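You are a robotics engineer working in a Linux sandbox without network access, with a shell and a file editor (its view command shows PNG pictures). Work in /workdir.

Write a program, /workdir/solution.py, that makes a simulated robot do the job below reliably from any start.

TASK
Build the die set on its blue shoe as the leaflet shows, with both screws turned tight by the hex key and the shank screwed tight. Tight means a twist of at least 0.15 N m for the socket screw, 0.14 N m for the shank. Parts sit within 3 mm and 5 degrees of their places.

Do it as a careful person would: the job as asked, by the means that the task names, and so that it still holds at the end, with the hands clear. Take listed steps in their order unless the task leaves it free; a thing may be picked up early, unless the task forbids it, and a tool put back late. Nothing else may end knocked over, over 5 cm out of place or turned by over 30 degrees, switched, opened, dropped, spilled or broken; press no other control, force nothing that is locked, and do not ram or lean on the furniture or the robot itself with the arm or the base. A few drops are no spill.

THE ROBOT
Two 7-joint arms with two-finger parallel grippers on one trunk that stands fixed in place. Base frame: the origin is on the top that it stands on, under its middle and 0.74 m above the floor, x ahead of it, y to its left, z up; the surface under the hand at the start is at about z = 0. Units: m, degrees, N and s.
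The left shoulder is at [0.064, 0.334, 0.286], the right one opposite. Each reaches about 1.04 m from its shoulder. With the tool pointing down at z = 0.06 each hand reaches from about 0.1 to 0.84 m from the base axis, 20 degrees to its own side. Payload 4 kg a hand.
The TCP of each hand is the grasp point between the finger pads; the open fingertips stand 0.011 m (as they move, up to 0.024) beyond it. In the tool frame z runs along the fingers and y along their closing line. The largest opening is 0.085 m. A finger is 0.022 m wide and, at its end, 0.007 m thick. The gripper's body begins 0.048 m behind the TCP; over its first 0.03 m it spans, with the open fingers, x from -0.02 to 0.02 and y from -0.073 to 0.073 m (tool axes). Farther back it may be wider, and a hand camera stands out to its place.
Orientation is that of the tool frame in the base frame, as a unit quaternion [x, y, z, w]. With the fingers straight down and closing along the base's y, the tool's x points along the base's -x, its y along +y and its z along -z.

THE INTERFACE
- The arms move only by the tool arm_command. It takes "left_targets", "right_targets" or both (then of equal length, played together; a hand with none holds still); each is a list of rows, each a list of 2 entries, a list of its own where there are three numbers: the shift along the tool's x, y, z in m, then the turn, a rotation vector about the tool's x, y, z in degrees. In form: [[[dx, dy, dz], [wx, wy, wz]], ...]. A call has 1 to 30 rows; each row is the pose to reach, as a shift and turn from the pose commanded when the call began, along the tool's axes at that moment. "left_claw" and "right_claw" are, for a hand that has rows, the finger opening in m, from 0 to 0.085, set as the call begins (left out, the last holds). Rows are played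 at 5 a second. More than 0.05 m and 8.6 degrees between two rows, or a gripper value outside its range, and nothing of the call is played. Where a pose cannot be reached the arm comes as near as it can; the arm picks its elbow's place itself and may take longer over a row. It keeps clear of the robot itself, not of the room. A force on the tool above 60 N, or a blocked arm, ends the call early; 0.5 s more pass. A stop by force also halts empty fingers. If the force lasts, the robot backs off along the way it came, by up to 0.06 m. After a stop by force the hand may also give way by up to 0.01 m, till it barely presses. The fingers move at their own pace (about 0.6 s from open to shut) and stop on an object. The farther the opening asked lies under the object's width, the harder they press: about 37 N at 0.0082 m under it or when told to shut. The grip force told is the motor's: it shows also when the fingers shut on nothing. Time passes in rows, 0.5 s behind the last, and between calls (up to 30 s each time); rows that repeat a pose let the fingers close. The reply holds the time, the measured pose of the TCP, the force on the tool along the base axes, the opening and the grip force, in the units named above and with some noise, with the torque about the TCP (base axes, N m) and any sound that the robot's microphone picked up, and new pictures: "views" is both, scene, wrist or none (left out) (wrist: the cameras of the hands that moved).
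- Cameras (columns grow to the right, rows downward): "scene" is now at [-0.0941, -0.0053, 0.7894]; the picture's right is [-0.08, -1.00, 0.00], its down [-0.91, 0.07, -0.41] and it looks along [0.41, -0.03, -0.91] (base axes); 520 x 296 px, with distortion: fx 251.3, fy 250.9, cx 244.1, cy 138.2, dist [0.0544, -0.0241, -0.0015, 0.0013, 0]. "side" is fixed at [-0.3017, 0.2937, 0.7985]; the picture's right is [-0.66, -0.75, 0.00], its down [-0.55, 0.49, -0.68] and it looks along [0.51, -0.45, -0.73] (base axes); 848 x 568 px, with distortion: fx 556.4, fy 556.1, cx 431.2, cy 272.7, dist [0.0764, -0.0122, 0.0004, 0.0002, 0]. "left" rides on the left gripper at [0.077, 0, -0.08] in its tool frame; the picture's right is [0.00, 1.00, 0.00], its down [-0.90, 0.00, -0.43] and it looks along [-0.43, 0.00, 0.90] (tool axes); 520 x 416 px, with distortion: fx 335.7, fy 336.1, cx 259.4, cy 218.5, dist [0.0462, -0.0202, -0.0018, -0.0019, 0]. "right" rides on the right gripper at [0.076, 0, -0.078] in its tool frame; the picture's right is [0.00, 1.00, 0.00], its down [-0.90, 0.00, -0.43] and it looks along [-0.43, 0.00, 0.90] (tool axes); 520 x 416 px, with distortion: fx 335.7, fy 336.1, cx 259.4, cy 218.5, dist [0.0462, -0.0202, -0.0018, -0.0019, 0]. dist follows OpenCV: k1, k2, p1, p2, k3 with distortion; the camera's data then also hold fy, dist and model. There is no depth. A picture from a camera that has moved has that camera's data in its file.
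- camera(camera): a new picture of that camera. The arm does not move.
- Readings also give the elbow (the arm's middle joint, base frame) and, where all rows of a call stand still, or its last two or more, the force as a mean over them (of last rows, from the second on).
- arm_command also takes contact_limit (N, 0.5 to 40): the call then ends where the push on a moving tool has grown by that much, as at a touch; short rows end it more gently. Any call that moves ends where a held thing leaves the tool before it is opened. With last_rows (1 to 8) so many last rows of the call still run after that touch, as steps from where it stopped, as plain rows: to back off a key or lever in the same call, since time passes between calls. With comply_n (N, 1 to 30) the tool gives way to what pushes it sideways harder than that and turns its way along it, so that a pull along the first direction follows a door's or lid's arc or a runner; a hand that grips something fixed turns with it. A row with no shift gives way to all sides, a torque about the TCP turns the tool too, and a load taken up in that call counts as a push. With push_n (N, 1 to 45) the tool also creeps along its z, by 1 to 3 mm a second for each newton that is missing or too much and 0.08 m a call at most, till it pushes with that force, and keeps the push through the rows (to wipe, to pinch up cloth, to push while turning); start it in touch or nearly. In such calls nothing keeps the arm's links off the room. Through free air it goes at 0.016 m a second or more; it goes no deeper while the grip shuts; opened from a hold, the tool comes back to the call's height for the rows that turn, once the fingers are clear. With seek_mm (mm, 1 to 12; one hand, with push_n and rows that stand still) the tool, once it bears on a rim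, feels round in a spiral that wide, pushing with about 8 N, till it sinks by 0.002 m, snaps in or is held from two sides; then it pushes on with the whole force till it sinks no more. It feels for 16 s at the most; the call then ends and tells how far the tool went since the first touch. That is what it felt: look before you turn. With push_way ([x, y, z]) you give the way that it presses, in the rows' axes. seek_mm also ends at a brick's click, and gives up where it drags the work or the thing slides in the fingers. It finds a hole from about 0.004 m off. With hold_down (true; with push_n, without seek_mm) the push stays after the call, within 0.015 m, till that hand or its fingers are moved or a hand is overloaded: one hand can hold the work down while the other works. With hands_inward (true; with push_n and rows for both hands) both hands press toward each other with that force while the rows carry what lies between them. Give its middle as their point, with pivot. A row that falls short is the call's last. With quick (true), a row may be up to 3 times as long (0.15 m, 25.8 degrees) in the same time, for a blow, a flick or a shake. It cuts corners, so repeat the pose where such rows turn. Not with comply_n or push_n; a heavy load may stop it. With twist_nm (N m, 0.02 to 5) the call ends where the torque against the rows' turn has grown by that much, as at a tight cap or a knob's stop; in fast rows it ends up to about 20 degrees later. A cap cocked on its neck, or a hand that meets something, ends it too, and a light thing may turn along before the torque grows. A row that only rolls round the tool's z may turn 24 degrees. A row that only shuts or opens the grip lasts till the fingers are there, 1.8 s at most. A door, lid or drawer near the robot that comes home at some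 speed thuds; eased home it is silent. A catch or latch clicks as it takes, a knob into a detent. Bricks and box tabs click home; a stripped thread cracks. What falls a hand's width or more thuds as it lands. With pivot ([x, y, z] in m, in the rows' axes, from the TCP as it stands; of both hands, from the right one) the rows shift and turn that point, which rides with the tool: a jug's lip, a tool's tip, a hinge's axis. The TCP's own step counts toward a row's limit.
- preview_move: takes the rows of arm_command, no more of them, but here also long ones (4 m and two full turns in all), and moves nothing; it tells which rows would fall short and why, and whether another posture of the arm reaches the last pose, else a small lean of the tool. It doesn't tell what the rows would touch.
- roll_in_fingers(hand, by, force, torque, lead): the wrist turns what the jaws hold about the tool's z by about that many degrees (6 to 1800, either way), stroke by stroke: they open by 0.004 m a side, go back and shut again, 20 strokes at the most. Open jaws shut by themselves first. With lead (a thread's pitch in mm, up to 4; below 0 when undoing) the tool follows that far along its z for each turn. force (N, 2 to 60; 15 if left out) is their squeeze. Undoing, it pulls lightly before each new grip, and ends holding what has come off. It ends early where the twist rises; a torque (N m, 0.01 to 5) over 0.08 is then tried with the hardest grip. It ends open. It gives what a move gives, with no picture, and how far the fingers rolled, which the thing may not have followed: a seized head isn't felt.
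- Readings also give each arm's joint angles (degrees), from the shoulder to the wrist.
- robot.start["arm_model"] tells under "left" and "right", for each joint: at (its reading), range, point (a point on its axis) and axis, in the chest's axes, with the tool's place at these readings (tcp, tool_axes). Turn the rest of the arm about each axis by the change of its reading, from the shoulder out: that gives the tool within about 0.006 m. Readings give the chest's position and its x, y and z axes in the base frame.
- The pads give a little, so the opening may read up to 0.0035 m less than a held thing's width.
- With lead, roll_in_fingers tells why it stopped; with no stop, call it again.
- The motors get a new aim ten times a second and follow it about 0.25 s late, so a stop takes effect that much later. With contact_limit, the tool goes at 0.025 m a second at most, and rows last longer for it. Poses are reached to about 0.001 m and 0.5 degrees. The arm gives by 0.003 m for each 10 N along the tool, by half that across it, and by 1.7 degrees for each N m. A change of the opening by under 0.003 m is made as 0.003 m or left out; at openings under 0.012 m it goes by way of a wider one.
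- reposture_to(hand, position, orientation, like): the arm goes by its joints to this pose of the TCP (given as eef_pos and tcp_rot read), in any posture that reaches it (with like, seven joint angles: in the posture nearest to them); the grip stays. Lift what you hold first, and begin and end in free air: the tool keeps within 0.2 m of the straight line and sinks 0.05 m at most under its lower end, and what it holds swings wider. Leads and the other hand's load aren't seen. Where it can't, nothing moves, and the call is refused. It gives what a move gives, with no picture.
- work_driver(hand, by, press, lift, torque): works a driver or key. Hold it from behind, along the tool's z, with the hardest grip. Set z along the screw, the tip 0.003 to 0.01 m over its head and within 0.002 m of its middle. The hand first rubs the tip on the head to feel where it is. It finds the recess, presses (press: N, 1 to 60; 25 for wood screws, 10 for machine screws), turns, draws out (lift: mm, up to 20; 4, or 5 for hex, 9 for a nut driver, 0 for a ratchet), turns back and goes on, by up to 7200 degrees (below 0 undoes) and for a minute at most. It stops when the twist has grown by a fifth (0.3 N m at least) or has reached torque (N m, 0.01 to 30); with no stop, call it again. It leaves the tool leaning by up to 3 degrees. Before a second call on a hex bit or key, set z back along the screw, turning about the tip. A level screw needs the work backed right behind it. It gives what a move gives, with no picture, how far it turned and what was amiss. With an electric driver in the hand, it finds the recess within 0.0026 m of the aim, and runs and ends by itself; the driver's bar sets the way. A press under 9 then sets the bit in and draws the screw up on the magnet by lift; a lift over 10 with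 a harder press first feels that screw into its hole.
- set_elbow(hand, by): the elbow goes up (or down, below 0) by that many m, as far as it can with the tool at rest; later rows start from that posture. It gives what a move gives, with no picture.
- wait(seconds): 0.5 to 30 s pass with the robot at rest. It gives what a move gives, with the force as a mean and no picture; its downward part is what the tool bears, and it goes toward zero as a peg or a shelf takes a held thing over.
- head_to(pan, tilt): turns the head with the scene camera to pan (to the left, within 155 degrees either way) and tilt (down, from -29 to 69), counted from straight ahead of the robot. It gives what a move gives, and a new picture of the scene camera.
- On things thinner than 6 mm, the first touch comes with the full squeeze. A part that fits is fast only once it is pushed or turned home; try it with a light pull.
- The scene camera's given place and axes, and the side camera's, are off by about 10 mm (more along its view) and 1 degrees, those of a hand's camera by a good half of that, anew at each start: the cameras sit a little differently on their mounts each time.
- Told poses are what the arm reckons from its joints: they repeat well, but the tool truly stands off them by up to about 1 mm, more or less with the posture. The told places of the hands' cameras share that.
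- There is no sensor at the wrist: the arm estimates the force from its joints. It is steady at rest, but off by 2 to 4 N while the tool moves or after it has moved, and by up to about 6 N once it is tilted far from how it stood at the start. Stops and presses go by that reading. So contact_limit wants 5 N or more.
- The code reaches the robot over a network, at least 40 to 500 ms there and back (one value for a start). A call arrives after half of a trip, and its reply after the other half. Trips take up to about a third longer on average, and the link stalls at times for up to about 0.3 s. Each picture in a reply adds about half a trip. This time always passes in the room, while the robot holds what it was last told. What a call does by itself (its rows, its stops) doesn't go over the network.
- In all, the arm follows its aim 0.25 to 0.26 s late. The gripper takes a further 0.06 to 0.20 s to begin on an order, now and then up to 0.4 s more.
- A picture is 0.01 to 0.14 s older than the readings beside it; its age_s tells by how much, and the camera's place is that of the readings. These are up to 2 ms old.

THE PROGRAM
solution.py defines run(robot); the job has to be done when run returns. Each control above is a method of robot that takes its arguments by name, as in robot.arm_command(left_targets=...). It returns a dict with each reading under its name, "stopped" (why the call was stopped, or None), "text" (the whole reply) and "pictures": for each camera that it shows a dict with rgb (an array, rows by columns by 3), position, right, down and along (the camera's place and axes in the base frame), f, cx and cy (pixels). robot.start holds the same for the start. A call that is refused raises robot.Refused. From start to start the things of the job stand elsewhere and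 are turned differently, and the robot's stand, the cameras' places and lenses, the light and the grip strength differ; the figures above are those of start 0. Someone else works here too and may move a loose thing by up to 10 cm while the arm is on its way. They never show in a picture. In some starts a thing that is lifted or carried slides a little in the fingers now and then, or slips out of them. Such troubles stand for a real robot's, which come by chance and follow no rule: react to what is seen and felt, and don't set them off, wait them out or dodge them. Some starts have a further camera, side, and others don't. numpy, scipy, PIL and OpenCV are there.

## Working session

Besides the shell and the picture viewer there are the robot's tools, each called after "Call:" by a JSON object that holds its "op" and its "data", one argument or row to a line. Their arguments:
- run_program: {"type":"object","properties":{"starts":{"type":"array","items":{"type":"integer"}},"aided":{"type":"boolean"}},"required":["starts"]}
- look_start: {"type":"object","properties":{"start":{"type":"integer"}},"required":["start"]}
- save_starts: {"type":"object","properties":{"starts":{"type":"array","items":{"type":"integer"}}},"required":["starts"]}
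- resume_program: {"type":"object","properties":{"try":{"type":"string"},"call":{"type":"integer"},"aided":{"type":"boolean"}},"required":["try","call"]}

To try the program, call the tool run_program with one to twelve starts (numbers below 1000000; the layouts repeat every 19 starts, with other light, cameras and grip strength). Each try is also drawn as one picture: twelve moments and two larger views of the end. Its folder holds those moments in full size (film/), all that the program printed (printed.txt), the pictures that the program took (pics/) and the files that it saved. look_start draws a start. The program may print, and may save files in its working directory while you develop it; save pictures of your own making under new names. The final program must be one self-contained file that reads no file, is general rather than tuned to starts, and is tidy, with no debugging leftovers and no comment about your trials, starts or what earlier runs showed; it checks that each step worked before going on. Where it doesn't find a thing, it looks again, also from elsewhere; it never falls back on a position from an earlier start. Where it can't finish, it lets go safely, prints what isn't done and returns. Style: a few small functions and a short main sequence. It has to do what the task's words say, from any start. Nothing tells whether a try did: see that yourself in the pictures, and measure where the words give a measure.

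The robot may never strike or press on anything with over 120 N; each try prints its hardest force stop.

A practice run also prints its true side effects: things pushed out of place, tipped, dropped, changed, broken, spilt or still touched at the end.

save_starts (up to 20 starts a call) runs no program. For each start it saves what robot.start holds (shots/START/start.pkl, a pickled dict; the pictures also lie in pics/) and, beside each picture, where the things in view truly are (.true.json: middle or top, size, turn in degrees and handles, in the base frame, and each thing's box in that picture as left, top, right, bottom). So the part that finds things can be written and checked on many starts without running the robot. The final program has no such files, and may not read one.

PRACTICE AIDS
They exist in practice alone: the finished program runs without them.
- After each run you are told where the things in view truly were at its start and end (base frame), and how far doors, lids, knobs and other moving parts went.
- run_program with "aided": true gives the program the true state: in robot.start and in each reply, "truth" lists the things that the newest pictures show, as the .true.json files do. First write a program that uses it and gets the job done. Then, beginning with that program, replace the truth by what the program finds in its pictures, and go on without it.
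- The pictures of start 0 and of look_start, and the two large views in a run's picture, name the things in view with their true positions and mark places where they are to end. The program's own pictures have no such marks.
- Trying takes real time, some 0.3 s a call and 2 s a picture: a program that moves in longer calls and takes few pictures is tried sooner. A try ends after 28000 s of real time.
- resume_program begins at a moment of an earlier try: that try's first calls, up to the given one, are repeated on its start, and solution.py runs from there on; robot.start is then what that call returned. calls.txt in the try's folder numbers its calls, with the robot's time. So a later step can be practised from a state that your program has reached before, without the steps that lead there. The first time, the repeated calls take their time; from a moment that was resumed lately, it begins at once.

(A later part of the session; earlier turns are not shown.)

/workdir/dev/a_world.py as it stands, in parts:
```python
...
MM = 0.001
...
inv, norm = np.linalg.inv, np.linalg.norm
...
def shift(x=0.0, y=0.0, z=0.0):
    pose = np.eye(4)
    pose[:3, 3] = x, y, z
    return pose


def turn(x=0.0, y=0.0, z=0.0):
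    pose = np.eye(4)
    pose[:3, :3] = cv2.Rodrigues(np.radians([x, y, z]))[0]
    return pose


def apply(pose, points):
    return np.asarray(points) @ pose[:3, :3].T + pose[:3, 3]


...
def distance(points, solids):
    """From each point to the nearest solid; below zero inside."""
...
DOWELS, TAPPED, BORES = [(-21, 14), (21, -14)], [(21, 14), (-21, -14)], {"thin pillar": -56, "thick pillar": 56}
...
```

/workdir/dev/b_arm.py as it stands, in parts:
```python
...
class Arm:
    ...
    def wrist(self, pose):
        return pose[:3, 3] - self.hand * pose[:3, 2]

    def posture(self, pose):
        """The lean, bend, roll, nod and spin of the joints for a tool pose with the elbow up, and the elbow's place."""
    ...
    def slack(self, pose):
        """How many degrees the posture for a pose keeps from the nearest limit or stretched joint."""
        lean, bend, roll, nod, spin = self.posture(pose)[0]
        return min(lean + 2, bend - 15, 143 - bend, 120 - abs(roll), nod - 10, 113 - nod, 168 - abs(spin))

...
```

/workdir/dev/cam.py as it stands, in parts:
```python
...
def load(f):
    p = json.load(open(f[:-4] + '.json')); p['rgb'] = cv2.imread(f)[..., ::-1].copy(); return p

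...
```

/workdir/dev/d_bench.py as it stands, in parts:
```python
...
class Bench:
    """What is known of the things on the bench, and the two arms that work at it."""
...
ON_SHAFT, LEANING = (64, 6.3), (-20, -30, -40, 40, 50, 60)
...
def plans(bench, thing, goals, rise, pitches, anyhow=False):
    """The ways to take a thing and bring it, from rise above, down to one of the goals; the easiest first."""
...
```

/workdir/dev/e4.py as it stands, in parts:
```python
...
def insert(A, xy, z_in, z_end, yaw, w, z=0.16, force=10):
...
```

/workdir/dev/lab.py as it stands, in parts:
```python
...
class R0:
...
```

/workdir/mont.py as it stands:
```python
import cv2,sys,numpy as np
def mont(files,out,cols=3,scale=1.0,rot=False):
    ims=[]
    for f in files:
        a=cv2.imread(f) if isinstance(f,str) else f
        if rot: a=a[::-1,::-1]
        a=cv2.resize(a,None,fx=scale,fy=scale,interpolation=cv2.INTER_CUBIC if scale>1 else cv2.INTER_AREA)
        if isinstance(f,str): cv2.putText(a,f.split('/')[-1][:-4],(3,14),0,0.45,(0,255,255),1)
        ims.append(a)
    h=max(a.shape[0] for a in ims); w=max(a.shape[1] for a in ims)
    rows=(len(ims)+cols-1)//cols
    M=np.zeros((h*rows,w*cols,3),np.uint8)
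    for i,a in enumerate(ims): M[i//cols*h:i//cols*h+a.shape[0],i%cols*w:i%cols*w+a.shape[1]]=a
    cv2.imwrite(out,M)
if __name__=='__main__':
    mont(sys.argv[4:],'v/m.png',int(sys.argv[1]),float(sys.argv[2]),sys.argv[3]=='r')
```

View /workdir/runs/022_start48/film.png

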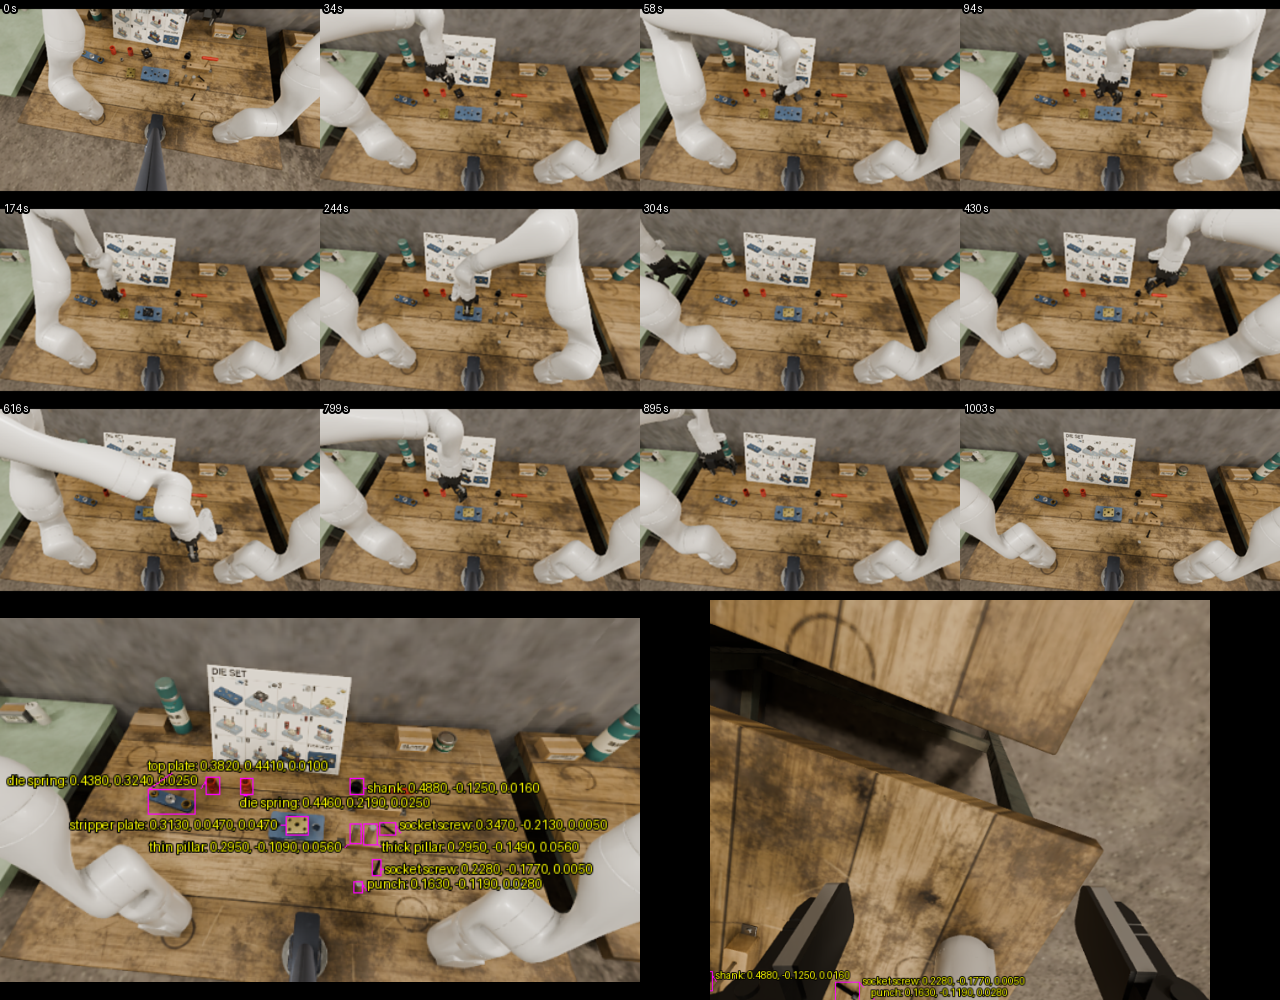

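```bash
cd /workdir; sed -n '/== first screw/,/hex key slipped/p' runs/022_start57/log.txt | cut -c1-230 | head -70
```

```text
[163 242s] == first screw
[164 242s]  choose screw 0.9s right w 13 bother 0.0 pitch -40 spin -42 -> pitch 46 spin 140
[169 252s]   shows take screw edge [40.9 39.3] moved [-0.6  0.1] 0.0 err [-0.3  0.3  0.6] tilt 86
[171 255s]   arm_comm r contact=9 z=27.2 F=[ 0.4 -0.8 -0.3] w=22.4  
[172 256s]   arm_comm r right_c=0.0 z=27.3 F=[ 0.4 -0.9  0.1] w=12.9  
[178 270s]   grip err [ 0.1 -0.6 -1.2] tilt 0 fits [29.9 20.7] CORRECTED foot [-2.3  0.  -1.4] [-0.  -3.5  0. ] -> err [ 1.  -1.3 -1.9] tilt 0 
[178 270s]   shows line_up shoe edge [40.1 39.2] moved [0.2 0.5] 0.0 err [ 0.6 -0.5 -0. ] tilt 0 yaw 0.1
[180 274s]   arm_comm r contact=8 z=81.0 F=[ 1.  -0.7  0.4] w=12.9 load [20.6 14.2 28.7] tilt 0.2 
[183 276s]   shows sits screw edge [27.3 26.3] moved [ 0.2 -0.2] -0.0 err [ 0.4 -0.5  0. ] tilt 0
[183 276s] == second screw
[183 276s]  choose screw 0.0s None
[187 295s]  choose screw 9.0s left w 13 bother 20.0 pitch -10 spin 64 -> pitch -10 spin 17
[192 309s]   shows take screw edge [35.4 34.3] moved [0.6 0. ] -0.0 err [-0.  -1.2  0.6] tilt 86
[194 312s]   arm_comm l contact=9 z=28.8 F=[-1.   1.6 -1.2] w=22.8  
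[195 313s]   arm_comm l left_cl=0.0 z=28.6 F=[-1.4  1.  -1.6] w=13.3  
[201 324s]   grip err [ 1.1 -1.9 -0.8] tilt 88 fits [14.7 11.9]  
[202 328s]   arm_comm l contact=7 z=27.9 F=[-2.   1.4  0.7] w=13.3 load [-319.4   85.5    3.3] tilt 86.0 
[208 336s]  choose screw 0.4s right w 13 bother 0.0 pitch -40 spin 96 -> pitch 46 spin -139
[214 346s]   shows take screw edge [32.8 32.1] moved [-4.6 -0.1] 0.3 err [-0.3  0.   0.6] tilt 86
[216 350s]   arm_comm r contact=9 z=26.8 F=[ 0.   0.8 -0.5] w=21.8  
[217 351s]   arm_comm r right_c=0.0 z=27.0 F=[-0.5 -0.8 -0.1] w=12.9  
[224 363s]   grip err [-0.4  0.3  0.3] tilt 1 fits [24.2 15.5] CORRECTED foot [-5.  -0.1 10.6] [-0.   5.5  0. ] -> err [  0.6  -1.4 -10.8] tilt 1 
[224 363s]   shows line_up shoe edge [43.4 42.9] moved [-0.9 -1.1] 0.0 err [-0.5  0.4 -0. ] tilt 0 yaw 0.1
[226 368s]   arm_comm r contact=8 z=102.7 F=[0.7 0.8 0.8] w=12.9 load [-20.8 -13.6  37.3] tilt 0.2 stopped in row 6 (right hand): the force on the tool changed by as much as was asked; the commanded pose now lies on the row's line
[227 369s]   arm_comm r contact=12 z=102.7 F=[ 0.9  0.8 -0.1] w=12.9 load [-20.8 -13.7  37.3] tilt 0.2 stopped in row 4 (right hand): the force on the tool changed by as much as was asked; the commanded pose now lies on the row's 
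[229 370s]   grip err [  0.2  -1.5 -10.4] tilt 8 fits [19.8 21.9]  
[229 370s]   shows line_up shoe edge [43.3 43.4] moved [0.2 0.1] 0.0 err [-0.4  0.2 -0. ] tilt 0 yaw 0.1
[231 375s]   arm_comm r contact=8 z=102.9 F=[ 0.9  1.1 -0.7] w=12.9 load [-20.8 -13.6  37.3] tilt 0.4 stopped in row 7 (right hand): the force on the tool changed by as much as was asked; the commanded pose now lies on the row's l
[232 376s]   arm_comm r contact=12 z=102.8 F=[1.2 0.2 0.5] w=12.9 load [-21.6 -14.1  37.2] tilt 0.4 stopped in row 4 (right hand): the force on the tool changed by as much as was asked; the commanded pose now lies on the row's lin
[234 378s]   grip err [  1.2  -2.4 -10.8] tilt 12 fits [22.1 18.7]  
[234 378s]   shows line_up shoe edge [42.2 42.3] moved [0.1 0.1] -0.2 err [-0.3  0.1 -0. ] tilt 0 yaw -0.1
[236 382s]   arm_comm r contact=8 z=102.2 F=[0.7 1.1 0.5] w=12.9 load [-20.8 -13.7  36.8] tilt 0.3 stopped in row 7 (right hand): the force on the tool changed by as much as was asked; the commanded pose now lies on the row's line
[237 383s]   arm_comm r contact=12 z=101.5 F=[ 1.3 -0.4 -0.2] w=12.9 load [-20.8 -13.5  36.1] tilt 0.3 stopped in row 3 (right hand): the force on the tool changed by as much as was asked; the commanded pose now lies on the row's 
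[239 385s]   grip err [  2.5  -4.4 -11.6] tilt 17 fits [25.4 15.1] CORRECTED foot [ 8.8 -0.   2. ] [ 0.  10.9 -0. ] -> err [ 4.3 -7.6 -7.8] tilt 17 
[239 385s]   shows line_up shoe edge [42.6 42.2] moved [-0.1  0.6] -0.0 err [ 0.2  0.1 -0. ] tilt 0 yaw -0.1
[241 389s]   arm_comm r contact=8 z=93.3 F=[ 0.3  1.  -0.7] w=12.9 load [-21.5 -14.3  28.2] tilt 0.3 
[244 392s]   shows sits screw edge [22.7 15.8] moved [0.1 1.9] 0.0 err [ 10.4 -21.2  15. ] tilt 86
[244 392s] == tightening the screws
[245 392s]  choose hex key 0.2s right w 16 bother 0.0 pitch 0 spin -73 -> pitch 0 spin 5
[249 396s]   shows take hex key edge [39.1 38.7] moved [-0.5  0.1] 0.2 err [-0.1  0.2  0. ] tilt 0 yaw 0.2
[251 400s]   arm_comm r contact=9 z=117.7 F=[1.1 0.5 0.8] w=24.8  
[252 401s]   arm_comm r right_c=0.0 z=117.8 F=[1.1 0.6 1.3] w=16.3  
[258 417s]   idle at left [ -15.8  561.   185.1  -56.9   31.5 -119.2] slack 22
[262 421s]   shows line_up shoe edge [35.8 35.7] moved [ 0.2 -0.2] 0.1 err [ 0. -0. -0.] tilt 0 yaw -0.0
[263 421s]   grip err [ 1.  -0.  -0.5] tilt 1 yaw -0.3 fits [30.1 29.4] CORRECTED foot [ 0.9 -1.1 -0.3] [ 0.6  0.  -0. ] -> err [ 0.  -0.2 -0.1] tilt 1 yaw -0.3 tip [  1.2  -1.1 112.4] lean 0.6
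[265 427s]   arm_comm r push_n=7 z=175.1 F=[-0.5  0.3  5. ] w=16.3 load [21.  14.  62.6] tilt 0.2 
[266 435s]   arm_comm r push_n=7 twist_n=0.33 z=174.4 F=[ 0.7 -0.7  5.9] T=-0.17 w=16.3 load [21.3 14.9 62. ] tilt 0.3 
[274 446s]   shows line_up shoe edge [35.3 35.3] moved [0.  0.3] 0.2 err [ 0.3 -0.  -0. ] tilt 0 yaw 0.2
[275 446s]   grip err [ 0.2  0.1 -0.8] tilt 1 yaw -0.4 fits [30.4 30.8] CORRECTED foot [ 0.2  0.8 -0.6] [-0.4  0.   0. ] -> err [ 0.2  0.5 -0.2] tilt 1 yaw -0.4 tip [  1.4  -0.4 111.9] lean 0.2
[277 453s]   arm_comm r push_n=7 z=174.1 F=[-0.5 -0.9  6.1] w=16.3 load [20.8 13.2 62.3] tilt 0.5 
[278 460s]   arm_comm r push_n=7 twist_n=0.33 z=173.4 F=[-0.3 -0.2  6.4] T=-0.18 w=16.3 load [21.3 13.7 61.5] tilt 0.1 
[286 472s]   shows line_up shoe edge [36.  35.7] moved [-0.3  0. ] -0.1 err [ 0.3  0.3 -0. ] tilt 0 yaw 0.1
[287 472s]   grip err [-0.4  0.6 -0.4] tilt 0 yaw 0.0 fits [30.7 30.7] CORRECTED foot [-0.  -0.4 -0.1] [ 0.2  0.  -0. ] -> err [-0.5  0.4 -0.3] tilt 0 yaw 0.0 tip [  1.4  -0.7 111.8] lean 0.4
[289 478s]   arm_comm r push_n=7 z=173.4 F=[ 0.9 -0.3  6.7] w=16.3 load [21.6 13.6 61.6] tilt 0.3 
[290 487s]   arm_comm r push_n=7 twist_n=0.33 z=171.7 F=[ 2.4 -1.7  7.8] T=-0.23 w=16.3 load [20.4 16.  59.9] tilt 0.3 
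[298 499s]   shows line_up shoe edge [36.  35.8] moved [ 0.6 -0.1] 0.0 err [ 0.2 -0.3 -0. ] tilt 0 yaw 0.1
[299 499s]   grip err [ 0.3 -0.8 -0.1] tilt 2 yaw -0.9 fits [30.6 30.8] CORRECTED foot [ 0.7  2.1 -0.7] [-1.1  0.5  0. ] -> err [0.4 0.2 0.6] tilt 2 yaw -0.9 tip [  2.    1.4 111.1] lean 0.9
[305 510s]   shows line_up shoe edge [35.1 35.1] moved [-0.  -0.5] 0.0 err [-0.2 -0.3 -0. ] tilt 0 yaw 0.1
[306 510s]   grip err [-0.6 -0.1  0.6] tilt 0 yaw 0.1 fits [30.6 30.8] CORRECTED foot [ 0.2 -0.4 -0.2] [ 0.2  0.1 -0. ] -> err [-0.7 -0.2  0.8] tilt 0 yaw 0.1 tip [  2.2   1.  110.9] lean 0.8
[308 517s]   arm_comm r push_n=7 z=172.0 F=[ 0.6 -1.2  6.1] w=16.3 load [21.1 14.3 61.1] tilt 0.1 
[309 524s]   arm_comm r push_n=7 twist_n=0.33 z=167.4 F=[ 2.8 -2.   4.8] T=-0.08 w=16.3 load [20.3 14.5 56.5] tilt 0.1 
[317 535s]   shows line_up shoe edge [35.  34.2] moved [-0.3  0.5] 0.0 err [ 0.2  0.  -0. ] tilt 0 yaw 0.1
[318 535s]   grip err [0.2 0.8 0.8] tilt 0 yaw 0.2 fits [30.9 31.3] CORRECTED foot [ 0.2 -0.8  0.1] [ 0.4  0.  -0. ] -> err [-0.1  0.6  0.7] tilt 0 yaw 0.2 tip [  2.4   0.2 111. ] lean 0.6
[320 542s]   arm_comm r push_n=7 z=167.4 F=[0.  0.  7.2] w=16.3 load [21.4 14.  56.4] tilt 0.1 
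[321 549s]   arm_comm r push_n=7 twist_n=0.33 z=166.7 F=[ 0.2 -0.4  6.7] T=-0.14 w=16.3 load [21.2 14.1 55.7] tilt 0.1 
[329 561s]   shows line_up shoe edge [35.3 35.4] moved [0.  0.2] 0.0 err [ 0.4  0.  -0. ] tilt 0 yaw 0.1
[330 561s]   grip err [ 0.2 -0.2  0.6] tilt 1 yaw 0.3 fits [31.3 31.2] CORRECTED foot [-0.   0.   0.3] [-0.   0.2 -0. ] -> err [ 0.4 -0.3  0.3] tilt 1 yaw 0.3 tip [  2.4   0.2 111.3] lean 0.8
[332 567s]   arm_comm r push_n=7 z=170.1 F=[ 0.2 -1.1  6.4] w=16.3 load [21.1 13.8 58.8] tilt 0.1 
[333 575s]   arm_comm r push_n=7 twist_n=0.33 z=165.8 F=[ 0.6 -0.9  8.9] T=-0.14 w=16.3 load [21.3 14.7 54.5] tilt 0.2 
[341 586s]   shows line_up shoe edge [35.1 34.9] moved [ 0.2 -0.2] 0.0 err [ 0.2 -0.2 -0. ] tilt 0 yaw 0.1
```

```bash
cd /workdir; sed -n '/== second screw/,$p' runs/022_start58/log.txt | cut -c1-260 | head -36
```

```text
[238 478s] == second screw
[238 478s]  choose screw 0.1s None
[239 478s]  choose screw 2.4s left w 8 bother 15.0 pitch 20 spin -85 -> pitch 20 spin 41
[243 515s]   shows take screw edge [28.3 27.8] moved [1.6 0.1] -0.1 err [-0.2  0.5  0.6] tilt 86
[245 520s]   arm_comm l contact=9 z=26.1 F=[1.8 0.9 1.3] w=23.4  
[246 521s]   arm_comm l left_cl=0.0 z=27.1 F=[0.6 1.9 3.8] w=7.3  
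[252 535s]   grip err [-1.4 -0.1 -0.4] tilt 83 fits [24.7 22. ]  
[253 540s]   arm_comm l contact=7 z=27.2 F=[-1.1  1.9  0.4] w=7.3 load [-184.6  133.2    4.1] tilt 86.1 stopped in row 16 (left hand): the force on the tool changed by as much as was asked; the commanded pose now lies on the row's line, as far along as the too
[259 550s]  choose screw 0.4s right w 13 bother 0.0 pitch -30 spin 114 -> pitch 56 spin 105
[263 559s]   shows take screw edge [27.5 26.6] moved [0.7 0.1] 0.1 err [-0.5  0.5  0.6] tilt 86
[265 564s]   arm_comm r contact=9 z=27.8 F=[-1.9  1.6 -0.6] w=22.4  
[266 566s]   arm_comm r right_c=0.0 z=30.2 F=[-2.8  0.6  2.6] w=11.5  
[269 573s]   arm_comm r  z=149.7 F=[-0.7 -0.2 -1.5] w=11.5 load [-18.1  -3.7  95.1] tilt 8.5 the right upper arm leant on something, up to 52 N | hardest press of base, trunk or arm so far: 43 N | stops so far: 1 | stopped in row 16 (right hand): the arm was b
[269 573s] TROUBLE the right arm was stopped in row 16 (right hand): the arm was blocked (upper arm on something outside); the commanded pose is now the measured one
[270 574s]   arm_comm r right_c=0.0 z=149.6 F=[-0.3 -0.2 -1.8] w=11.5 load [-18.2  -3.5  95. ] tilt 8.5 hardest press of base, trunk or arm so far: 43 N | stops so far: 1
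[275 585s]   grip err [ 0.  -0.3  0.6] tilt 86 fits [24.5 24.4]  
[276 590s]   arm_comm r contact=7 z=30.3 F=[-2.2 -1.6  2.8] w=11.5 load [-185.   100.8    4.3] tilt 86.2 hardest press of base, trunk or arm so far: 43 N | stops so far: 1
[325 656s] stock: missing [] 14 views 11s shoe [229.4  53.5]; hex key [  98.1 -198.1]; spring [484.2 229.5]; spring [160.8 256.7]; top plate [358.9 215.2]; thick pillar [ 67.5 -66.3]; thin pillar [ 96.  -37.5]; shank [ 210.1 -168.3] L; punch [325.2  31.6]; scr
[329 677s]  choose screw 0.4s right w 13 bother 0.0 pitch -30 spin -123 -> pitch 56 spin 105
[333 684s]   shows take screw edge [26.6 25.6] moved [ 0.2 -0. ] 0.0 err [-0.2  0.   0.6] tilt 86
[335 689s]   arm_comm r contact=9 z=27.8 F=[-1.1  0.8 -1.2] w=21.7  hardest press of base, trunk or arm so far: 43 N | stops so far: 1
[336 691s]   arm_comm r right_c=0.0 z=27.9 F=[-1.4  0.9 -1.4] w=12.9  hardest press of base, trunk or arm so far: 43 N | stops so far: 1
[339 701s]   arm_comm r  z=124.1 F=[-1.9 -0.8 -1.2] w=12.9 load [-25.5  -1.1  72.5] tilt 19.5 the right upper arm leant on something, up to 71 N | hardest press of base, trunk or arm so far: 71 N | stops so far: 2 | stopped in row 27 (right hand): the arm was 
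[339 701s] TROUBLE the right arm was stopped in row 27 (right hand): the arm was blocked (upper arm on something outside); the commanded pose is now the measured one
[340 702s]   arm_comm r right_c=0.0 z=124.0 F=[-1.7 -0.8 -1.2] w=12.9 load [-25.5  -1.2  72.4] tilt 19.4 hardest press of base, trunk or arm so far: 71 N | stops so far: 2
[344 711s]   grip err [ 0.1 -0.1 -0.1] tilt 86 fits [27.2 27.5]  
[345 716s]   arm_comm r contact=7 z=27.8 F=[-0.7  0.   2.4] w=12.9 load [-185.2  101.7    4.2] tilt 86.3 hardest press of base, trunk or arm so far: 71 N | stops so far: 2
[393 780s] stock: missing [] 14 views 11s shoe [229.6  53.3]; hex key [  97.8 -198.4]; spring [484.2 229.5]; spring [161.1 256.7]; top plate [359.1 215.4]; thick pillar [ 67.4 -66.3]; thin pillar [ 95.8 -37.7]; shank [ 210.1 -168.3] L; punch [325.3  31.6]; scr
[397 801s]  choose screw 0.4s right w 13 bother 0.0 pitch -30 spin -123 -> pitch 56 spin 105
[401 809s]   shows take screw edge [29.8 29.8] moved [ 0. -0.] 0.0 err [0.1 0.  0.6] tilt 86
[403 814s]   arm_comm r contact=9 z=27.8 F=[-0.8  1.1 -1.7] w=22.0  hardest press of base, trunk or arm so far: 71 N | stops so far: 2
[404 815s]   arm_comm r right_c=0.0 z=27.6 F=[-1.1  1.  -1.5] w=12.9  hardest press of base, trunk or arm so far: 71 N | stops so far: 2
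[407 825s]   arm_comm r  z=124.1 F=[-1.9 -3.2 -1.6] w=12.9 load [-24.7  -3.7  72.4] tilt 17.1 the right upper arm leant on something, up to 67 N | hardest press of base, trunk or arm so far: 71 N | stops so far: 3 | stopped in row 28 (right hand): the arm was 
[407 825s] TROUBLE the right arm was stopped in row 28 (right hand): the arm was blocked (upper arm on something outside); the commanded pose is now the measured one
[408 826s]   arm_comm r right_c=0.0 z=124.0 F=[-2.2 -3.  -1.5] w=12.9 load [-24.7  -3.7  72.3] tilt 17.1 hardest press of base, trunk or arm so far: 71 N | stops so far: 3
[412 835s]   grip err [-1.  -0.3  0.2] tilt 86 fits [24.4 25. ]  
```

```bash
cd /workdir; cat dev/lab.py; grep -n "blocked" runs/022_start58/calls.txt | head -3 | cut -c1-600; sed -n 266,271p runs/022_start58/calls.txt | cut -c1-300; ls runs/022_start58 runs/022_start58/film | head -50
```

```text
"""offline harness: loads the dev parts into one namespace and the survey data"""
import sys, pickle, os, glob, time, json
sys.path[:0]=['/workdir','/workdir/dev']
for part in sorted(glob.glob('/workdir/dev/[a-e]_*.py')): exec(compile(open(part).read(), part, 'exec'))
np.set_printoptions(precision=3, suppress=True, linewidth=200)
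NAMES={'die shoe':'shoe','die bush':'bush','die spring':'spring','socket screw':'screw'}
def true_things(truth):
    out=[]
    for t in truth:
        k=NAMES.get(t['name'],t['name'])
        if k not in KINDS or any(o.kind==k and norm(o.middle[:2]-t['centre'][:2])<0.005 for o in out): continue
        lev={'thin pillar':0.006,'thick pillar':0.006,'hex key':0.005}.get(k,0)
        out.append(resting(k,t['centre'],t['yaw']+(270 if t['tilt'] else 0),t['tilt'],lev))
    if not any(o.kind=='shoe' for o in out):
        t=[t for t in truth if t['name']=='thin pillar'][0]
        out.append(Thing('shoe',shift(*t['centre'][:2])@turn(z=t['yaw'])@shift(-0.159,0.03)))
    return out
class R0:
    def __init__(s,start): s.start=start
def survey_data(n, run='009'):
    log,truth,start=pickle.load(open(f'/workdir/runs/{run}_start{n}/log.pkl','rb'))
    arms=[Arm(R0(start),h) for h in('left','right')]
    for a in arms: a.opening=0.085
    views={'left':[],'right':[],'scene':[]}
    for name,tag,pic,pose,state in log:
        v=View(pic,[s for a,(p,e) in zip(arms,state) for s in a.solids(p,e)],camera_pose(pic)); v.tag=tag; v.tool=pose; v.name=name; views[name].append(v)
    f=f'/workdir/runs/{run}_start{n}/mount.pkl'
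    if not os.path.exists(f): pickle.dump({h:calibrate(views[h]) for h in('left','right')},open(f,'wb'))
    mounts=pickle.load(open(f,'rb'))
    for h in mounts:
        for v in views[h]: v.correct(mounts[h])
    return views,true_things(truth),truth,start,mounts
def draw(view, things, zoom=None, scale=3, solids=(), half=60):
    im=view.rgb[...,::-1].copy(); o=np.zeros(2)
    if zoom is not None:
        c=view.pixels(zoom); o=np.round(c-half); im=cv2.getRectSubPix(im,(2*half+1,2*half+1),tuple(map(float,o+half)))
    im=cv2.resize(im,None,fx=scale,fy=scale,interpolation=cv2.INTER_CUBIC)
    for t in things:
        p=contours(t,view.place)[:,0]; p=p[view.sees(p,list(solids)+[s for u in things for s in u.solids])]
        for q in (view.pixels(p)-o+0.5)*scale-0.5:
            x,y=int(round(q[0])),int(round(q[1]))
            if 0<=y<im.shape[0] and 0<=x<im.shape[1]: cv2.circle(im,(x,y),1 if scale>=3 else 0,(0,255,0),-1)
    return im
from mont import mont
def run_views(run):
    """the pictures of a run with the program's state at each"""
    recs=[]; f=open(f'/workdir/runs/{run}/views.pkl','rb')
    while True:
        try: recs.append(pickle.load(f))
        except EOFError: break
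    start=pickle.load(open(f'/workdir/runs/{run}/start.pkl','rb'))
    files={c:[p for p in sorted(glob.glob(f'/workdir/runs/{run}/pics/*_{c}.png'),key=lambda p:int(os.path.basename(p).split('_')[0])) if not os.path.basename(p).startswith('000')] for c in('left','right','scene')}
    out=[]
    for n,cam,caller,st in recs:
        if n==0: pic=start['pictures'][cam]; name='000'
        else:
            p=files[cam].pop(0); pic=json.load(open(p[:-4]+'.json')); pic['rgb']=np.ascontiguousarray(cv2.imread(p)[...,::-1]); name=os.path.basename(p)[:-4]
        b=Bench(R0(start)); restore(b,st); v=b.view(cam,pic); v.name,v.cam,v.caller,v.n,v.bench,v.truth=name,cam,caller,n,b,st['truth']; out.append(v)
    for cam in('left','right'):
        W=[v for v in out if v.cam==cam]
        if not W: continue
        m=W[-1].bench.arms[cam=='right'].mount
        if run<'017' and W[0].caller!='take':
            f=f'/workdir/runs/{run}/mount_{cam}.pkl'
            if not os.path.exists(f): pickle.dump(calibrate(W[:12]),open(f,'wb'))
            m=pickle.load(open(f,'rb'))
        for v in W: v.correct(m)
    return out
exec(open('/workdir/dev/wrap.py').read().split('def _restore')[1].split('def _patch')[0].join(['def restore','']))
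def held_view(o):
    """a recorded picture of a load, in the tool's frame"""
    v=View.__new__(View); v.lens,v.rgb,v.frame,v.told=o['lens'],o['rgb'],np.float32(o['frame']),o['camera']
    v.blockers=HAND_BODY+finger_solids(o['opening']); v.correct(o['mount']); return v
266 565.5 s arm_command
267 567.5 s arm_command
268 568.1 s preview_move
269 572.9 s arm_command
270 574.0 s arm_command
271 575.7 s arm_command
runs/022_start58:
calls.txt
film
film.png
log.txt
pics
printed.txt
solution.py
start.pkl
state_bush.pkl
state_die_block.pkl
state_first_screw.pkl
state_pressing_the_bush.pkl
state_second_screw.pkl
state_stripper_plate.pkl
views.pkl

runs/022_start58/film:
00_0s.png
01_41s.png
02_79s.png
03_120s.png
04_209s.png
05_314s.png
06_389s.png
07_573s.png
08_800s.png
09_985s.png
10_1177s.png
11_1363s.png
```

View /workdir/runs/022_start58/film.png

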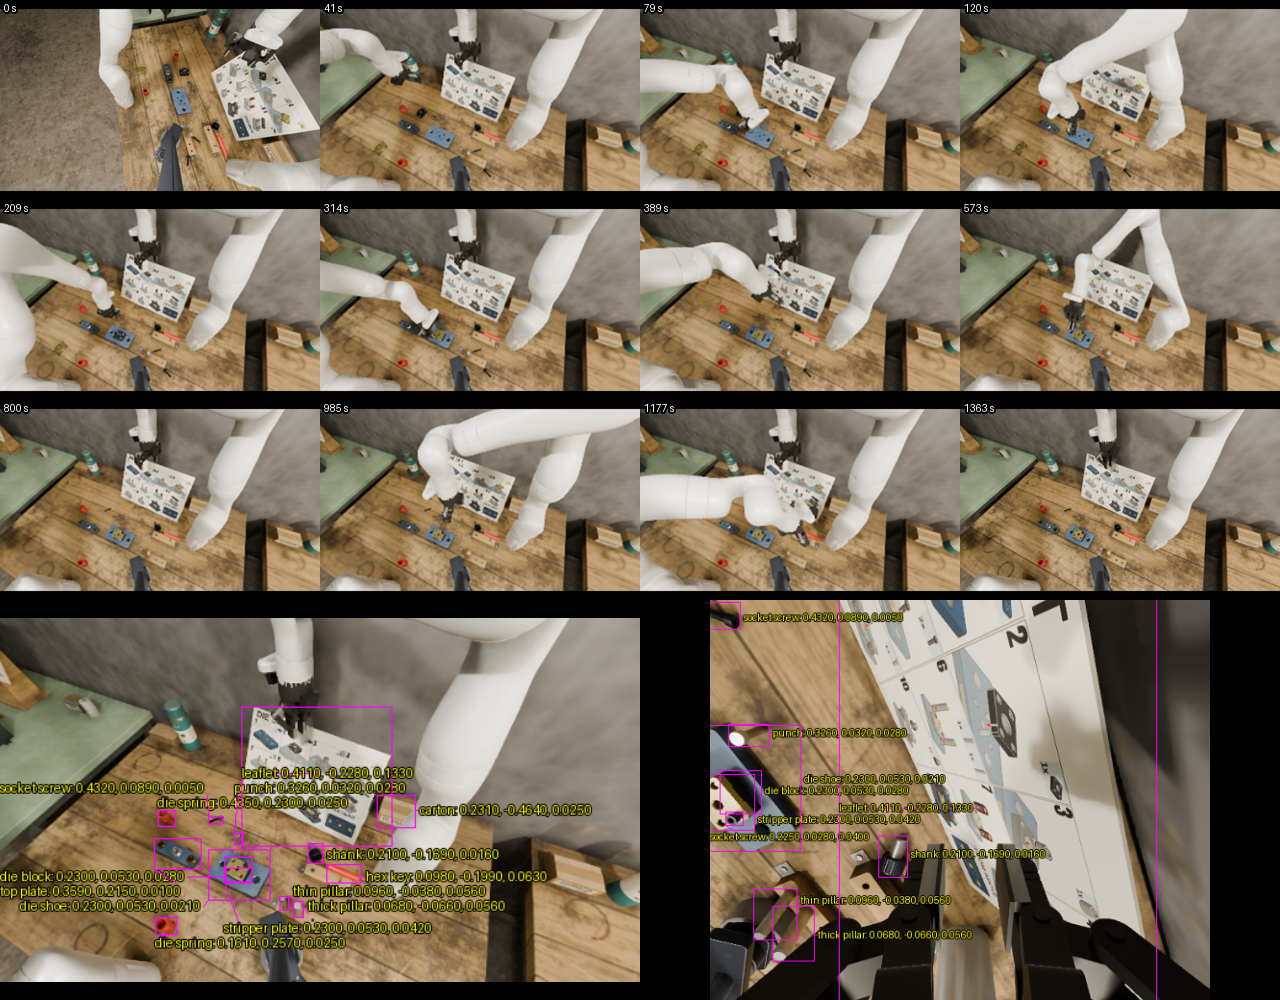

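View /workdir/runs/022_start58/film/07_573s.png

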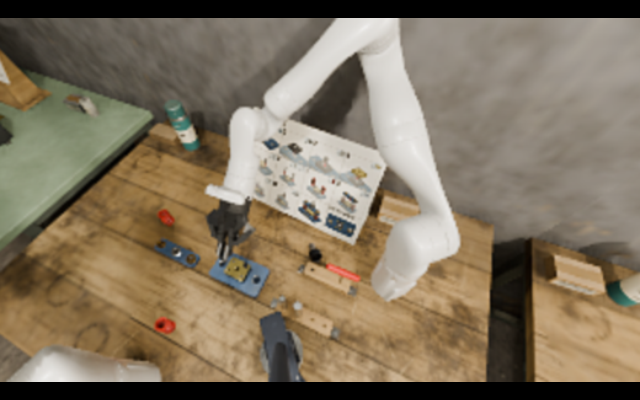

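```bash
cd /workdir; cat > t56.py <<'E'
import sys; sys.path.insert(0,'dev')
from lab import *
def recs(run):
    f=open(f'runs/{run}/views.pkl','rb'); out=[]
    while True:
        try: out.append(pickle.load(f))
        except EOFError: return out
def swivel(arm,pose,elbow):
    w=arm.wrist(pose)-arm.shoulder; w/=norm(w); p=arm.posture(pose)[1]-arm.shoulder; e=elbow-arm.shoulder
    p=p-w*(p@w); e=e-w*(e@w); return np.degrees(np.arctan2(np.cross(p,e)@w,p@e))
if __name__=='__main__':
  rows=[]
  for d in sorted(glob.glob('runs/02[12]_start*')):
    run=d[5:]; start=pickle.load(open(d+'/start.pkl','rb')); arms=[Arm(R0(start),h) for h in('left','right')]
    for n,cam,caller,st in recs(run):
        if n<5: continue
        a=arms[st['working']]; s=st['arms'][st['working']]
        rows.append((run,n,a.name,caller,swivel(a,s['pose'],s['elbow']),np.round(a.posture(s['pose'])[0]),a.slack(s['pose']),norm(a.posture(s['pose'])[1]-s['elbow'])))
  sw=np.array([r[4] for r in rows]); print(len(sw),np.percentile(abs(sw),[50,75,90,95,99,100]), np.percentile([r[7] for r in rows],[50,75,90,95,99,100]))
  for r in sorted(rows,key=lambda r:-abs(r[4]))[:25]: print(r[:4],round(r[4]),r[5],round(r[6]),round(r[7]*1000))
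E
python3 t56.py
```

```text
4661 [ 4.584  8.719 12.354 14.751 17.072 56.195] [0.022 0.043 0.06  0.071 0.086 0.295]
('022_start54', 744, 'left', 'hover') -56 [  65.  133.  -83.   73. -162.] 6 295
('022_start56', 975, 'left', 'hover') -47 [  65.  135.  -74.   70. -160.] 8 249
('021_start31', 1138, 'left', 'hover') -45 [  66.  137.  -93.   76. -157.] 6 239
('022_start54', 278, 'left', 'take') 34 [  71.   30.   16.   92. -129.] 15 55
('022_start46', 653, 'left', 'hover') -33 [  64.  131.  -67.   69. -166.] 2 175
('022_start54', 779, 'left', 'sits') -32 [ 23. 101.  -1.  55. 137.] 25 151
('022_start61', 888, 'left', 'sits') -32 [ 24. 101.  -0.  55. 145.] 23 150
('021_start44', 582, 'left', 'take') -31 [65. 23.  0. 92. 30.] 8 39
('022_start44', 1649, 'left', 'sits') -30 [ 22. 102.   0.  56. 139.] 24 145
('021_start59', 358, 'left', 'take') -28 [65. 24.  0. 91. 30.] 9 37
('021_start44', 725, 'left', 'take') -28 [65. 24. -0. 91. 30.] 9 36
('021_start44', 856, 'left', 'hover') -28 [70. 15. -6. 98. 31.] 0 22
('021_start44', 487, 'left', 'take') -26 [64. 25. -0. 91. 30.] 10 34
('021_start59', 570, 'left', 'take') -24 [65. 23. -0. 92. 30.] 8 30
('021_start44', 572, 'left', 'hover') -24 [56. 44. 10. 74. 23.] 29 56
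('021_start59', 348, 'left', 'hover') -24 [59. 38.  8. 79. 25.] 23 48
('022_start46', 689, 'left', 'sits') -23 [ 15. 115.   1.  50. 112.] 17 116
('022_start49', 820, 'left', 'sits') -22 [ 15. 115.   1.  50. 117.] 17 115
('021_start44', 477, 'left', 'hover') -21 [58. 39.  5. 78. 27.] 24 45
('021_start34', 1354, 'right', 'take') 21 [ 62.  48.   0.  70. -37.] 33 54
('022_start60', 762, 'right', 'sits') -21 [ 19. 109.  -0.  52. 135.] 21 106
('021_start44', 690, 'left', 'hover') -21 [57. 43.  9. 74. 25.] 28 49
('021_start59', 269, 'left', 'take') 21 [ 58.  61. -18.  74. -51.] 39 64
('021_start44', 715, 'left', 'hover') -20 [56. 45. 12. 72. 22.] 30 48
('021_start44', 373, 'left', 'take') 19 [65. 24. -0. 91. 31.] 9 25
```

```bash
cd /workdir; cat > t57.py <<'E'
from t56 import *
run='022_start58'; start=pickle.load(open(f'runs/{run}/start.pkl','rb'))
R=recs(run)
st=[r for r in R if r[0]==263][0][3]
b=Bench(R0(start)); restore(b,st); a=b.arms[1]
thing=[t for t in b.loose if t.kind=='screw'][0]
place=(*TAPPED[1],17); above=shift(z=0.011)@b.die[0].pose@shift(*np.array(place)*MM)
goals=[above@turn(z=y) for y in range(0,360,20)]
for plan,carry in islice(plans(b,thing,goals,0.032,LEANING),1):
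    print(plan.arm.name)
    for p in carry:
        ang,e=a.posture(p); print(np.round(ang),np.round(apply(inv(b.frame),e)*1000),np.round(p[:3,3]*1000), round(distance(e,b.fixed)*1000))
print(apply(inv(b.frame),a.shoulder))
for r in R:
    if 255<r[0]<345: s=r[3]['arms'][1]; print(r[0],r[2],np.round(apply(inv(b.frame),s['elbow'])*1000),round(swivel(a,s['pose'],s['elbow'])))
E
python3 t57.py
```

```text
Traceback (most recent call last):
  File "/workdir/t57.py", line 6, in <module>
    thing=[t for t in b.loose if t.kind=='screw'][0]
          ~~~~~~~~~~~~~~~~~~~~~~~~~~~~~~~~~~~~~~~^^^
IndexError: list index out of range
```

```bash
cd /workdir; sed -i "s/^thing=.*/thing=resting('screw',(0.432,0.089),0,86); t0=[r for r in R if r[0]==325][0][3]; thing=Thing(*[t for t in t0['loose']+[r for r in R if r[0]==276 or r[0]>280][0][3]['loose'] if t[0]=='screw'][0])/" t57.py; sed -i "s/r\[0\]==325\]/r[0]>=320]/" t57.py; python3 t57.py
```

```text
right
[ 37. 106.  55.  31.  76.] [129. 189. 620.] [431.  63.  98.] 139
[ 37. 107.  55.  32.  68.] [129. 190. 620.] [424.  63.  99.] 138
[ 37. 107.  55.  34.  60.] [130. 190. 620.] [417.  63. 100.] 138
[ 37. 107.  55.  35.  52.] [130. 190. 620.] [409.  64. 101.] 138
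[ 37. 107.  55.  36.  44.] [130. 191. 620.] [402.  64. 101.] 138
[ 37. 107.  55.  38.  36.] [129. 191. 620.] [395.  64. 102.] 137
[ 38. 107.  55.  39.  28.] [129. 192. 620.] [388.  65. 103.] 137
[ 38. 107.  56.  40.  20.] [129. 193. 619.] [380.  65. 104.] 137
[ 38. 107.  56.  42.  12.] [128. 193. 619.] [373.  65. 105.] 137
[ 38. 108.  56.  43.   4.] [127. 194. 618.] [366.  65. 106.] 137
[ 38. 108.  56.  44.  -4.] [127. 194. 617.] [359.  65. 106.] 138
[ 38. 108.  57.  45. -12.] [126. 195. 616.] [352.  66. 107.] 138
[ 38. 108.  57.  47. -20.] [125. 196. 615.] [345.  66. 108.] 138
[ 39. 108.  57.  48. -29.] [123. 197. 614.] [339.  66. 109.] 139
[ 39. 108.  58.  49. -37.] [122. 197. 613.] [332.  66. 110.] 139
[ 39. 109.  58.  50. -45.] [120. 198. 612.] [325.  66. 111.] 140
[ 40. 109.  58.  51. -53.] [119. 199. 610.] [319.  66. 111.] 140
[ 40. 109.  59.  53. -62.] [117. 200. 609.] [312.  66. 112.] 141
[ 40. 109.  59.  54. -70.] [115. 201. 607.] [306.  66. 113.] 142
[ 41. 109.  59.  55. -78.] [113. 202. 605.] [300.  66. 114.] 143
[ 41. 110.  60.  56. -87.] [111. 203. 603.] [294.  66. 115.] 144
[ 42. 110.  60.  57. -95.] [109. 204. 601.] [287.  66. 116.] 145
[  42.  110.   60.   58. -104.] [107. 205. 599.] [282.  65. 117.] 147
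[  42.  110.   61.   59. -112.] [104. 206. 596.] [276.  65. 117.] 148
[  43.  110.   61.   61. -121.] [102. 208. 594.] [270.  65. 118.] 150
[  44.  110.   61.   62. -129.] [ 99. 209. 591.] [265.  65. 119.] 152
[  44.  110.   61.   63. -137.] [ 96. 210. 588.] [259.  64. 120.] 154
[  45.  111.   62.   64. -146.] [ 93. 211. 585.] [254.  64. 121.] 156
[  45.  111.   62.   65. -154.] [ 90. 213. 582.] [249.  64. 122.] 158
[  47.  111.   63.   64. -156.] [ 84. 214. 575.] [249.  64. 112.] 164
[  51.  111.   64.   63. -160.] [ 63. 220. 551.] [249.  64.  80.] 184
[0.379 0.135 0.286]
263 take [ 92.  97. 591.] 14
275 hover [114. 197. 607.] 0
282 sweep [301. 158. 699.] 0
285 sweep [350. 147. 705.] 1
288 sweep [343. 139. 705.] 3
291 sweep [294. 135. 698.] 4
295 sweep [294. 106. 697.] 7
301 sweep [311. 166. 700.] 0
304 sweep [311. 166. 700.] 0
307 sweep [311. 166. 700.] 0
310 sweep [311. 166. 700.] 0
313 sweep [311. 166. 700.] 0
316 sweep [311. 166. 700.] 0
319 sweep [311. 166. 700.] 0
322 sweep [311. 166. 700.] 0
325 sweep [311. 166. 700.] 0
333 take [113. 194. 606.] 0
344 hover [112. 191. 606.] 0
```

```bash
cd /workdir; awk -F'[][ ]' '$2>=1385 && $2<=1640' runs/022_start57/log.txt | cut -c1-250 | grep -v "^.*stock" | head -40; echo; awk -F'[][ ]' '$2>=1005 && $2<=1135' runs/022_start44/log.txt | cut -c1-250 | head -40
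```

```text
[1387 2783s]   shows line_up shoe edge [33.8 33.5] moved [ 0.2 -0.2] 0.0 err [-0.2  0.3 -0. ] tilt 0 yaw -0.4
[1388 2783s]   grip err [-0.3 -0.3 19.9] tilt 1 yaw -0.0 fits [17.5 17.7] CORRECTED foot [-0.  -0.5 -0.2] [ 0.3 -0.2 -0. ] -> err [-0.5 -0.5 20.1] tilt 1 yaw -0.0 tip [ -0.4  -0.8 105.8] lean 0.5
[1390 2790s]   arm_comm r push_n=7 z=164.4 F=[1.6 1.  0.3] w=16.7 load [-22.8 -13.2  58.6] tilt 0.2 
[1391 2798s]   arm_comm r push_n=7 twist_n=0.33 z=131.2 F=[ 1.  -1.8  5.7] T=-0.10 w=16.7 load [-22.3 -11.7  25.4] tilt 0.1 
[1393 2800s] TROUBLE a screw does not come tight
[1394 2801s]   arm_comm r right_c=0.0 z=180.7 F=[-0.3  0.2 -3. ] w=16.7 load [-22.6 -11.3  74.9] tilt 0.4 
[1402 2812s]   shows line_up shoe edge [33.5 33.8] moved [0.2 0.2] 0.1 err [ 0.   0.1 -0. ] tilt 0 yaw -0.3
[1403 2812s]   grip err [-1.2 -0.7 19.9] tilt 1 yaw 0.6 fits [20.6 20.4] CORRECTED foot [ 0.5  2.  -0. ] [-1.1  0.5 -0. ] -> err [-0.3 -0.7 20. ] tilt 1 yaw 0.6 tip [  0.1   1.2 105.7] lean 0.7
[1409 2823s]   shows line_up shoe edge [34.2 34. ] moved [0.  0.6] -0.0 err [ 0.6  0.  -0. ] tilt 0 yaw -0.3
[1410 2823s]   grip err [ 0.3  0.1 20. ] tilt 0 yaw 0.2 fits [20.8 20.4] CORRECTED foot [0.5 1.1 0. ] [-0.6  0.1  0. ] -> err [ 0.8  0.4 20. ] tilt 0 yaw 0.2 tip [  0.6   2.3 105.8] lean 1.3
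[1416 2837s]   arm_comm r contact=8 z=130.9 F=[1.  0.  1.7] w=16.7 load [267.2  95.   25.1] tilt 0.3 stopped in row 6 (right hand): the force on the tool changed by as much as was asked; the commanded pose now lies on the row's line, as far along as 
[1417 2838s]   arm_comm r contact=12 z=130.9 F=[0.4 1.  0.7] w=16.7 load [267.2  95.2  25.1] tilt 0.3 stopped in row 3 (right hand): the force on the tool changed by as much as was asked; the commanded pose now lies on the row's line, as far along as
[1425 2848s]   shows line_up shoe edge [33.4 33.5] moved [ 0.2 -0.2] -0.0 err [ 0.4 -0.2 -0. ] tilt 0 yaw -0.3
[1426 2848s]   grip err [ 0.4  0.2 19.7] tilt 1 yaw -0.1 fits [20.1 20. ] CORRECTED foot [ 0.3  1.  -0.1] [-0.5  0.2  0. ] -> err [ 0.9  0.2 19.8] tilt 1 yaw -0.1 tip [  0.9   3.3 105.7] lean 1.8
[1434 2863s]   arm_comm r contact=8 z=122.9 F=[ 1.1 -0.6  1.2] w=15.0 load [265.7  89.5  17.2] tilt 0.7 stopped in row 6 (right hand): the force on the tool changed by as much as was asked; the commanded pose now lies on the row's line, as far along 
[1435 2864s]   arm_comm r contact=7 z=122.9 F=[ 1.4 -0.1  0.7] w=15.0 load [264.7  89.1  17.2] tilt 0.7 stopped in row 2 (right hand): the force on the tool changed by as much as was asked; the commanded pose now lies on the row's line, as far along 
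[1552 2991s]  choose hex key 0.0s None
[1553 2991s]  choose hex key 0.4s right w 6 bother 5.0 pitch 0 spin 54 -> pitch -0 spin 87
[1558 3018s]   NOT SHOWN take hex key edge [ 8.8 10.9] moved [0. 0.] -0.0 err [97.4 16.2  0.4] tilt 87 yaw 4.6
[1558 3018s] TROUBLE the hex key is not where it was
[1623 3097s]  choose hex key 0.2s right w 6 bother 5.0 pitch 40 spin 84 -> pitch -47 spin 10
[1628 3103s]   NOT SHOWN take hex key edge [3.5 5. ] moved [0. 0.] -0.0 err [100.1  14.7   0.4] tilt 87 yaw 5.6
[1628 3103s] TROUBLE the hex key is not where it was

[1005 1863s]   grip err [ 137.1 -229.6  128.3] tilt 87 yaw 4.8 fits [14.4  9.3] CORRECTED foot [ 3.  -6.3 -0.9] [ 3.2  3.2 -0.8] -> err [ 134.4 -230.7  129.5] tilt 87 yaw 4.7 tip [-0.9  7.3 75.8] lean 9.0
[1012 1877s]   shows line_up shoe edge [38.  36.4] moved [0.2 0.2] 0.0 err [-0.1  0.7 -0. ] tilt 0 yaw 0.2
[1013 1877s]   grip err [ 136.2 -230.2  129.2] tilt 87 yaw 4.8 fits [15.   9.6] CORRECTED foot [ 3.  -4.9 -0.7] [ 2.5  4.  -0.7] -> err [ 134.3 -231.6  129.5] tilt 87 yaw 4.7 tip [ 2.2  2.3 75.2] lean 12.3
[1019 1889s]   shows line_up shoe edge [39.9 39.9] moved [-0.1  0.1] 0.1 err [-0.   0.7 -0. ] tilt 0 yaw 0.3
[1020 1889s]   grip err [ 137.2 -230.6  128.7] tilt 87 yaw 5.0 fits [14.1 11.2] CORRECTED foot [ 2.3 -4.5 -1.4] [ 2.3  1.9 -0.5] -> err [ 135.1 -230.5  129.5] tilt 87 yaw 4.9 tip [ 4.5 -2.2 73.8] lean 14.2
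[1027 1902s]   arm_comm r contact=8 z=90.7 F=[-0.6  0.3 -0.3] w=0.0 load [267.7 109.   18.1] tilt 0.3 
[1028 1904s]   arm_comm r contact=7 z=74.8 F=[ 0.9 -0.1 -0.7] w=0.0 load [267.2 108.4   2. ] tilt 0.3 
[1031 1906s]  choose hex key 0.2s right w 16 bother 0.0 pitch 0 spin 80 -> pitch -0 spin 5
[1035 1910s]   NOT SHOWN take hex key edge [6.9 7.8] moved [0. 0.] 0.0 err [ 227.9 -503.9   57. ] tilt 87 yaw -11.0
[1035 1910s] TROUBLE the hex key is not where it was
[1097 1979s] stock: missing [] 18 views 15s shoe [317.6   2.7]; spring [205.8 115. ]; spring [481.  181.1]; top plate [437.7  67.6]; thick pillar [ 295.  -198.9]; thin pillar [ 295.2 -159. ]; shank [ 454.9 -176.4] L; punch [ 329.  -169.8]; hex key [1
[1098 1979s]  choose hex key 0.5s left w 6 bother 5.0 pitch -40 spin 20 -> pitch 47 spin 80
[1103 2002s]   shows take hex key edge [32.1 31.5] moved [-2.3  0.1] 0.0 err [-1.5 -1.6  0.4] tilt 87 yaw -0.2
[1105 2006s]   arm_comm l contact=9 z=25.6 F=[-2.1 -1.3  8.3] w=16.1  
[1106 2011s]   arm_comm l left_cl=0.0 z=25.5 F=[-1.7  0.2  6.4] w=5.9  
[1113 2026s]   grip err [ 0.2  1.2 -4.5] tilt 1 yaw 0.0 fits [28.  28.1]  tip [-41.5   0.   64.3] lean 46.7
[1115 2030s]   arm_comm l contact=8 z=90.8 F=[-1.9 -2.1  1.8] w=5.9 load [266.6 109.3  16.5] tilt 0.3 
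[1116 2032s]   arm_comm l contact=7 z=77.3 F=[-0.7  0.4  3.2] w=5.9 load [266.7 109.8   3. ] tilt 0.1 
[1119 2036s] TROUBLE the left arm did not get there
[1122 2041s]   arm_comm l  z=131.6 F=[-3.  -1.4  1.7] w=24.1  stops so far: 1 | stopped in row 3 (left hand): the arm was blocked (hand on something outside); the commanded pose is now the measured one
[1122 2041s] TROUBLE the left arm was stopped in row 3 (left hand): the arm was blocked (hand on something outside); the commanded pose is now the measured one
```

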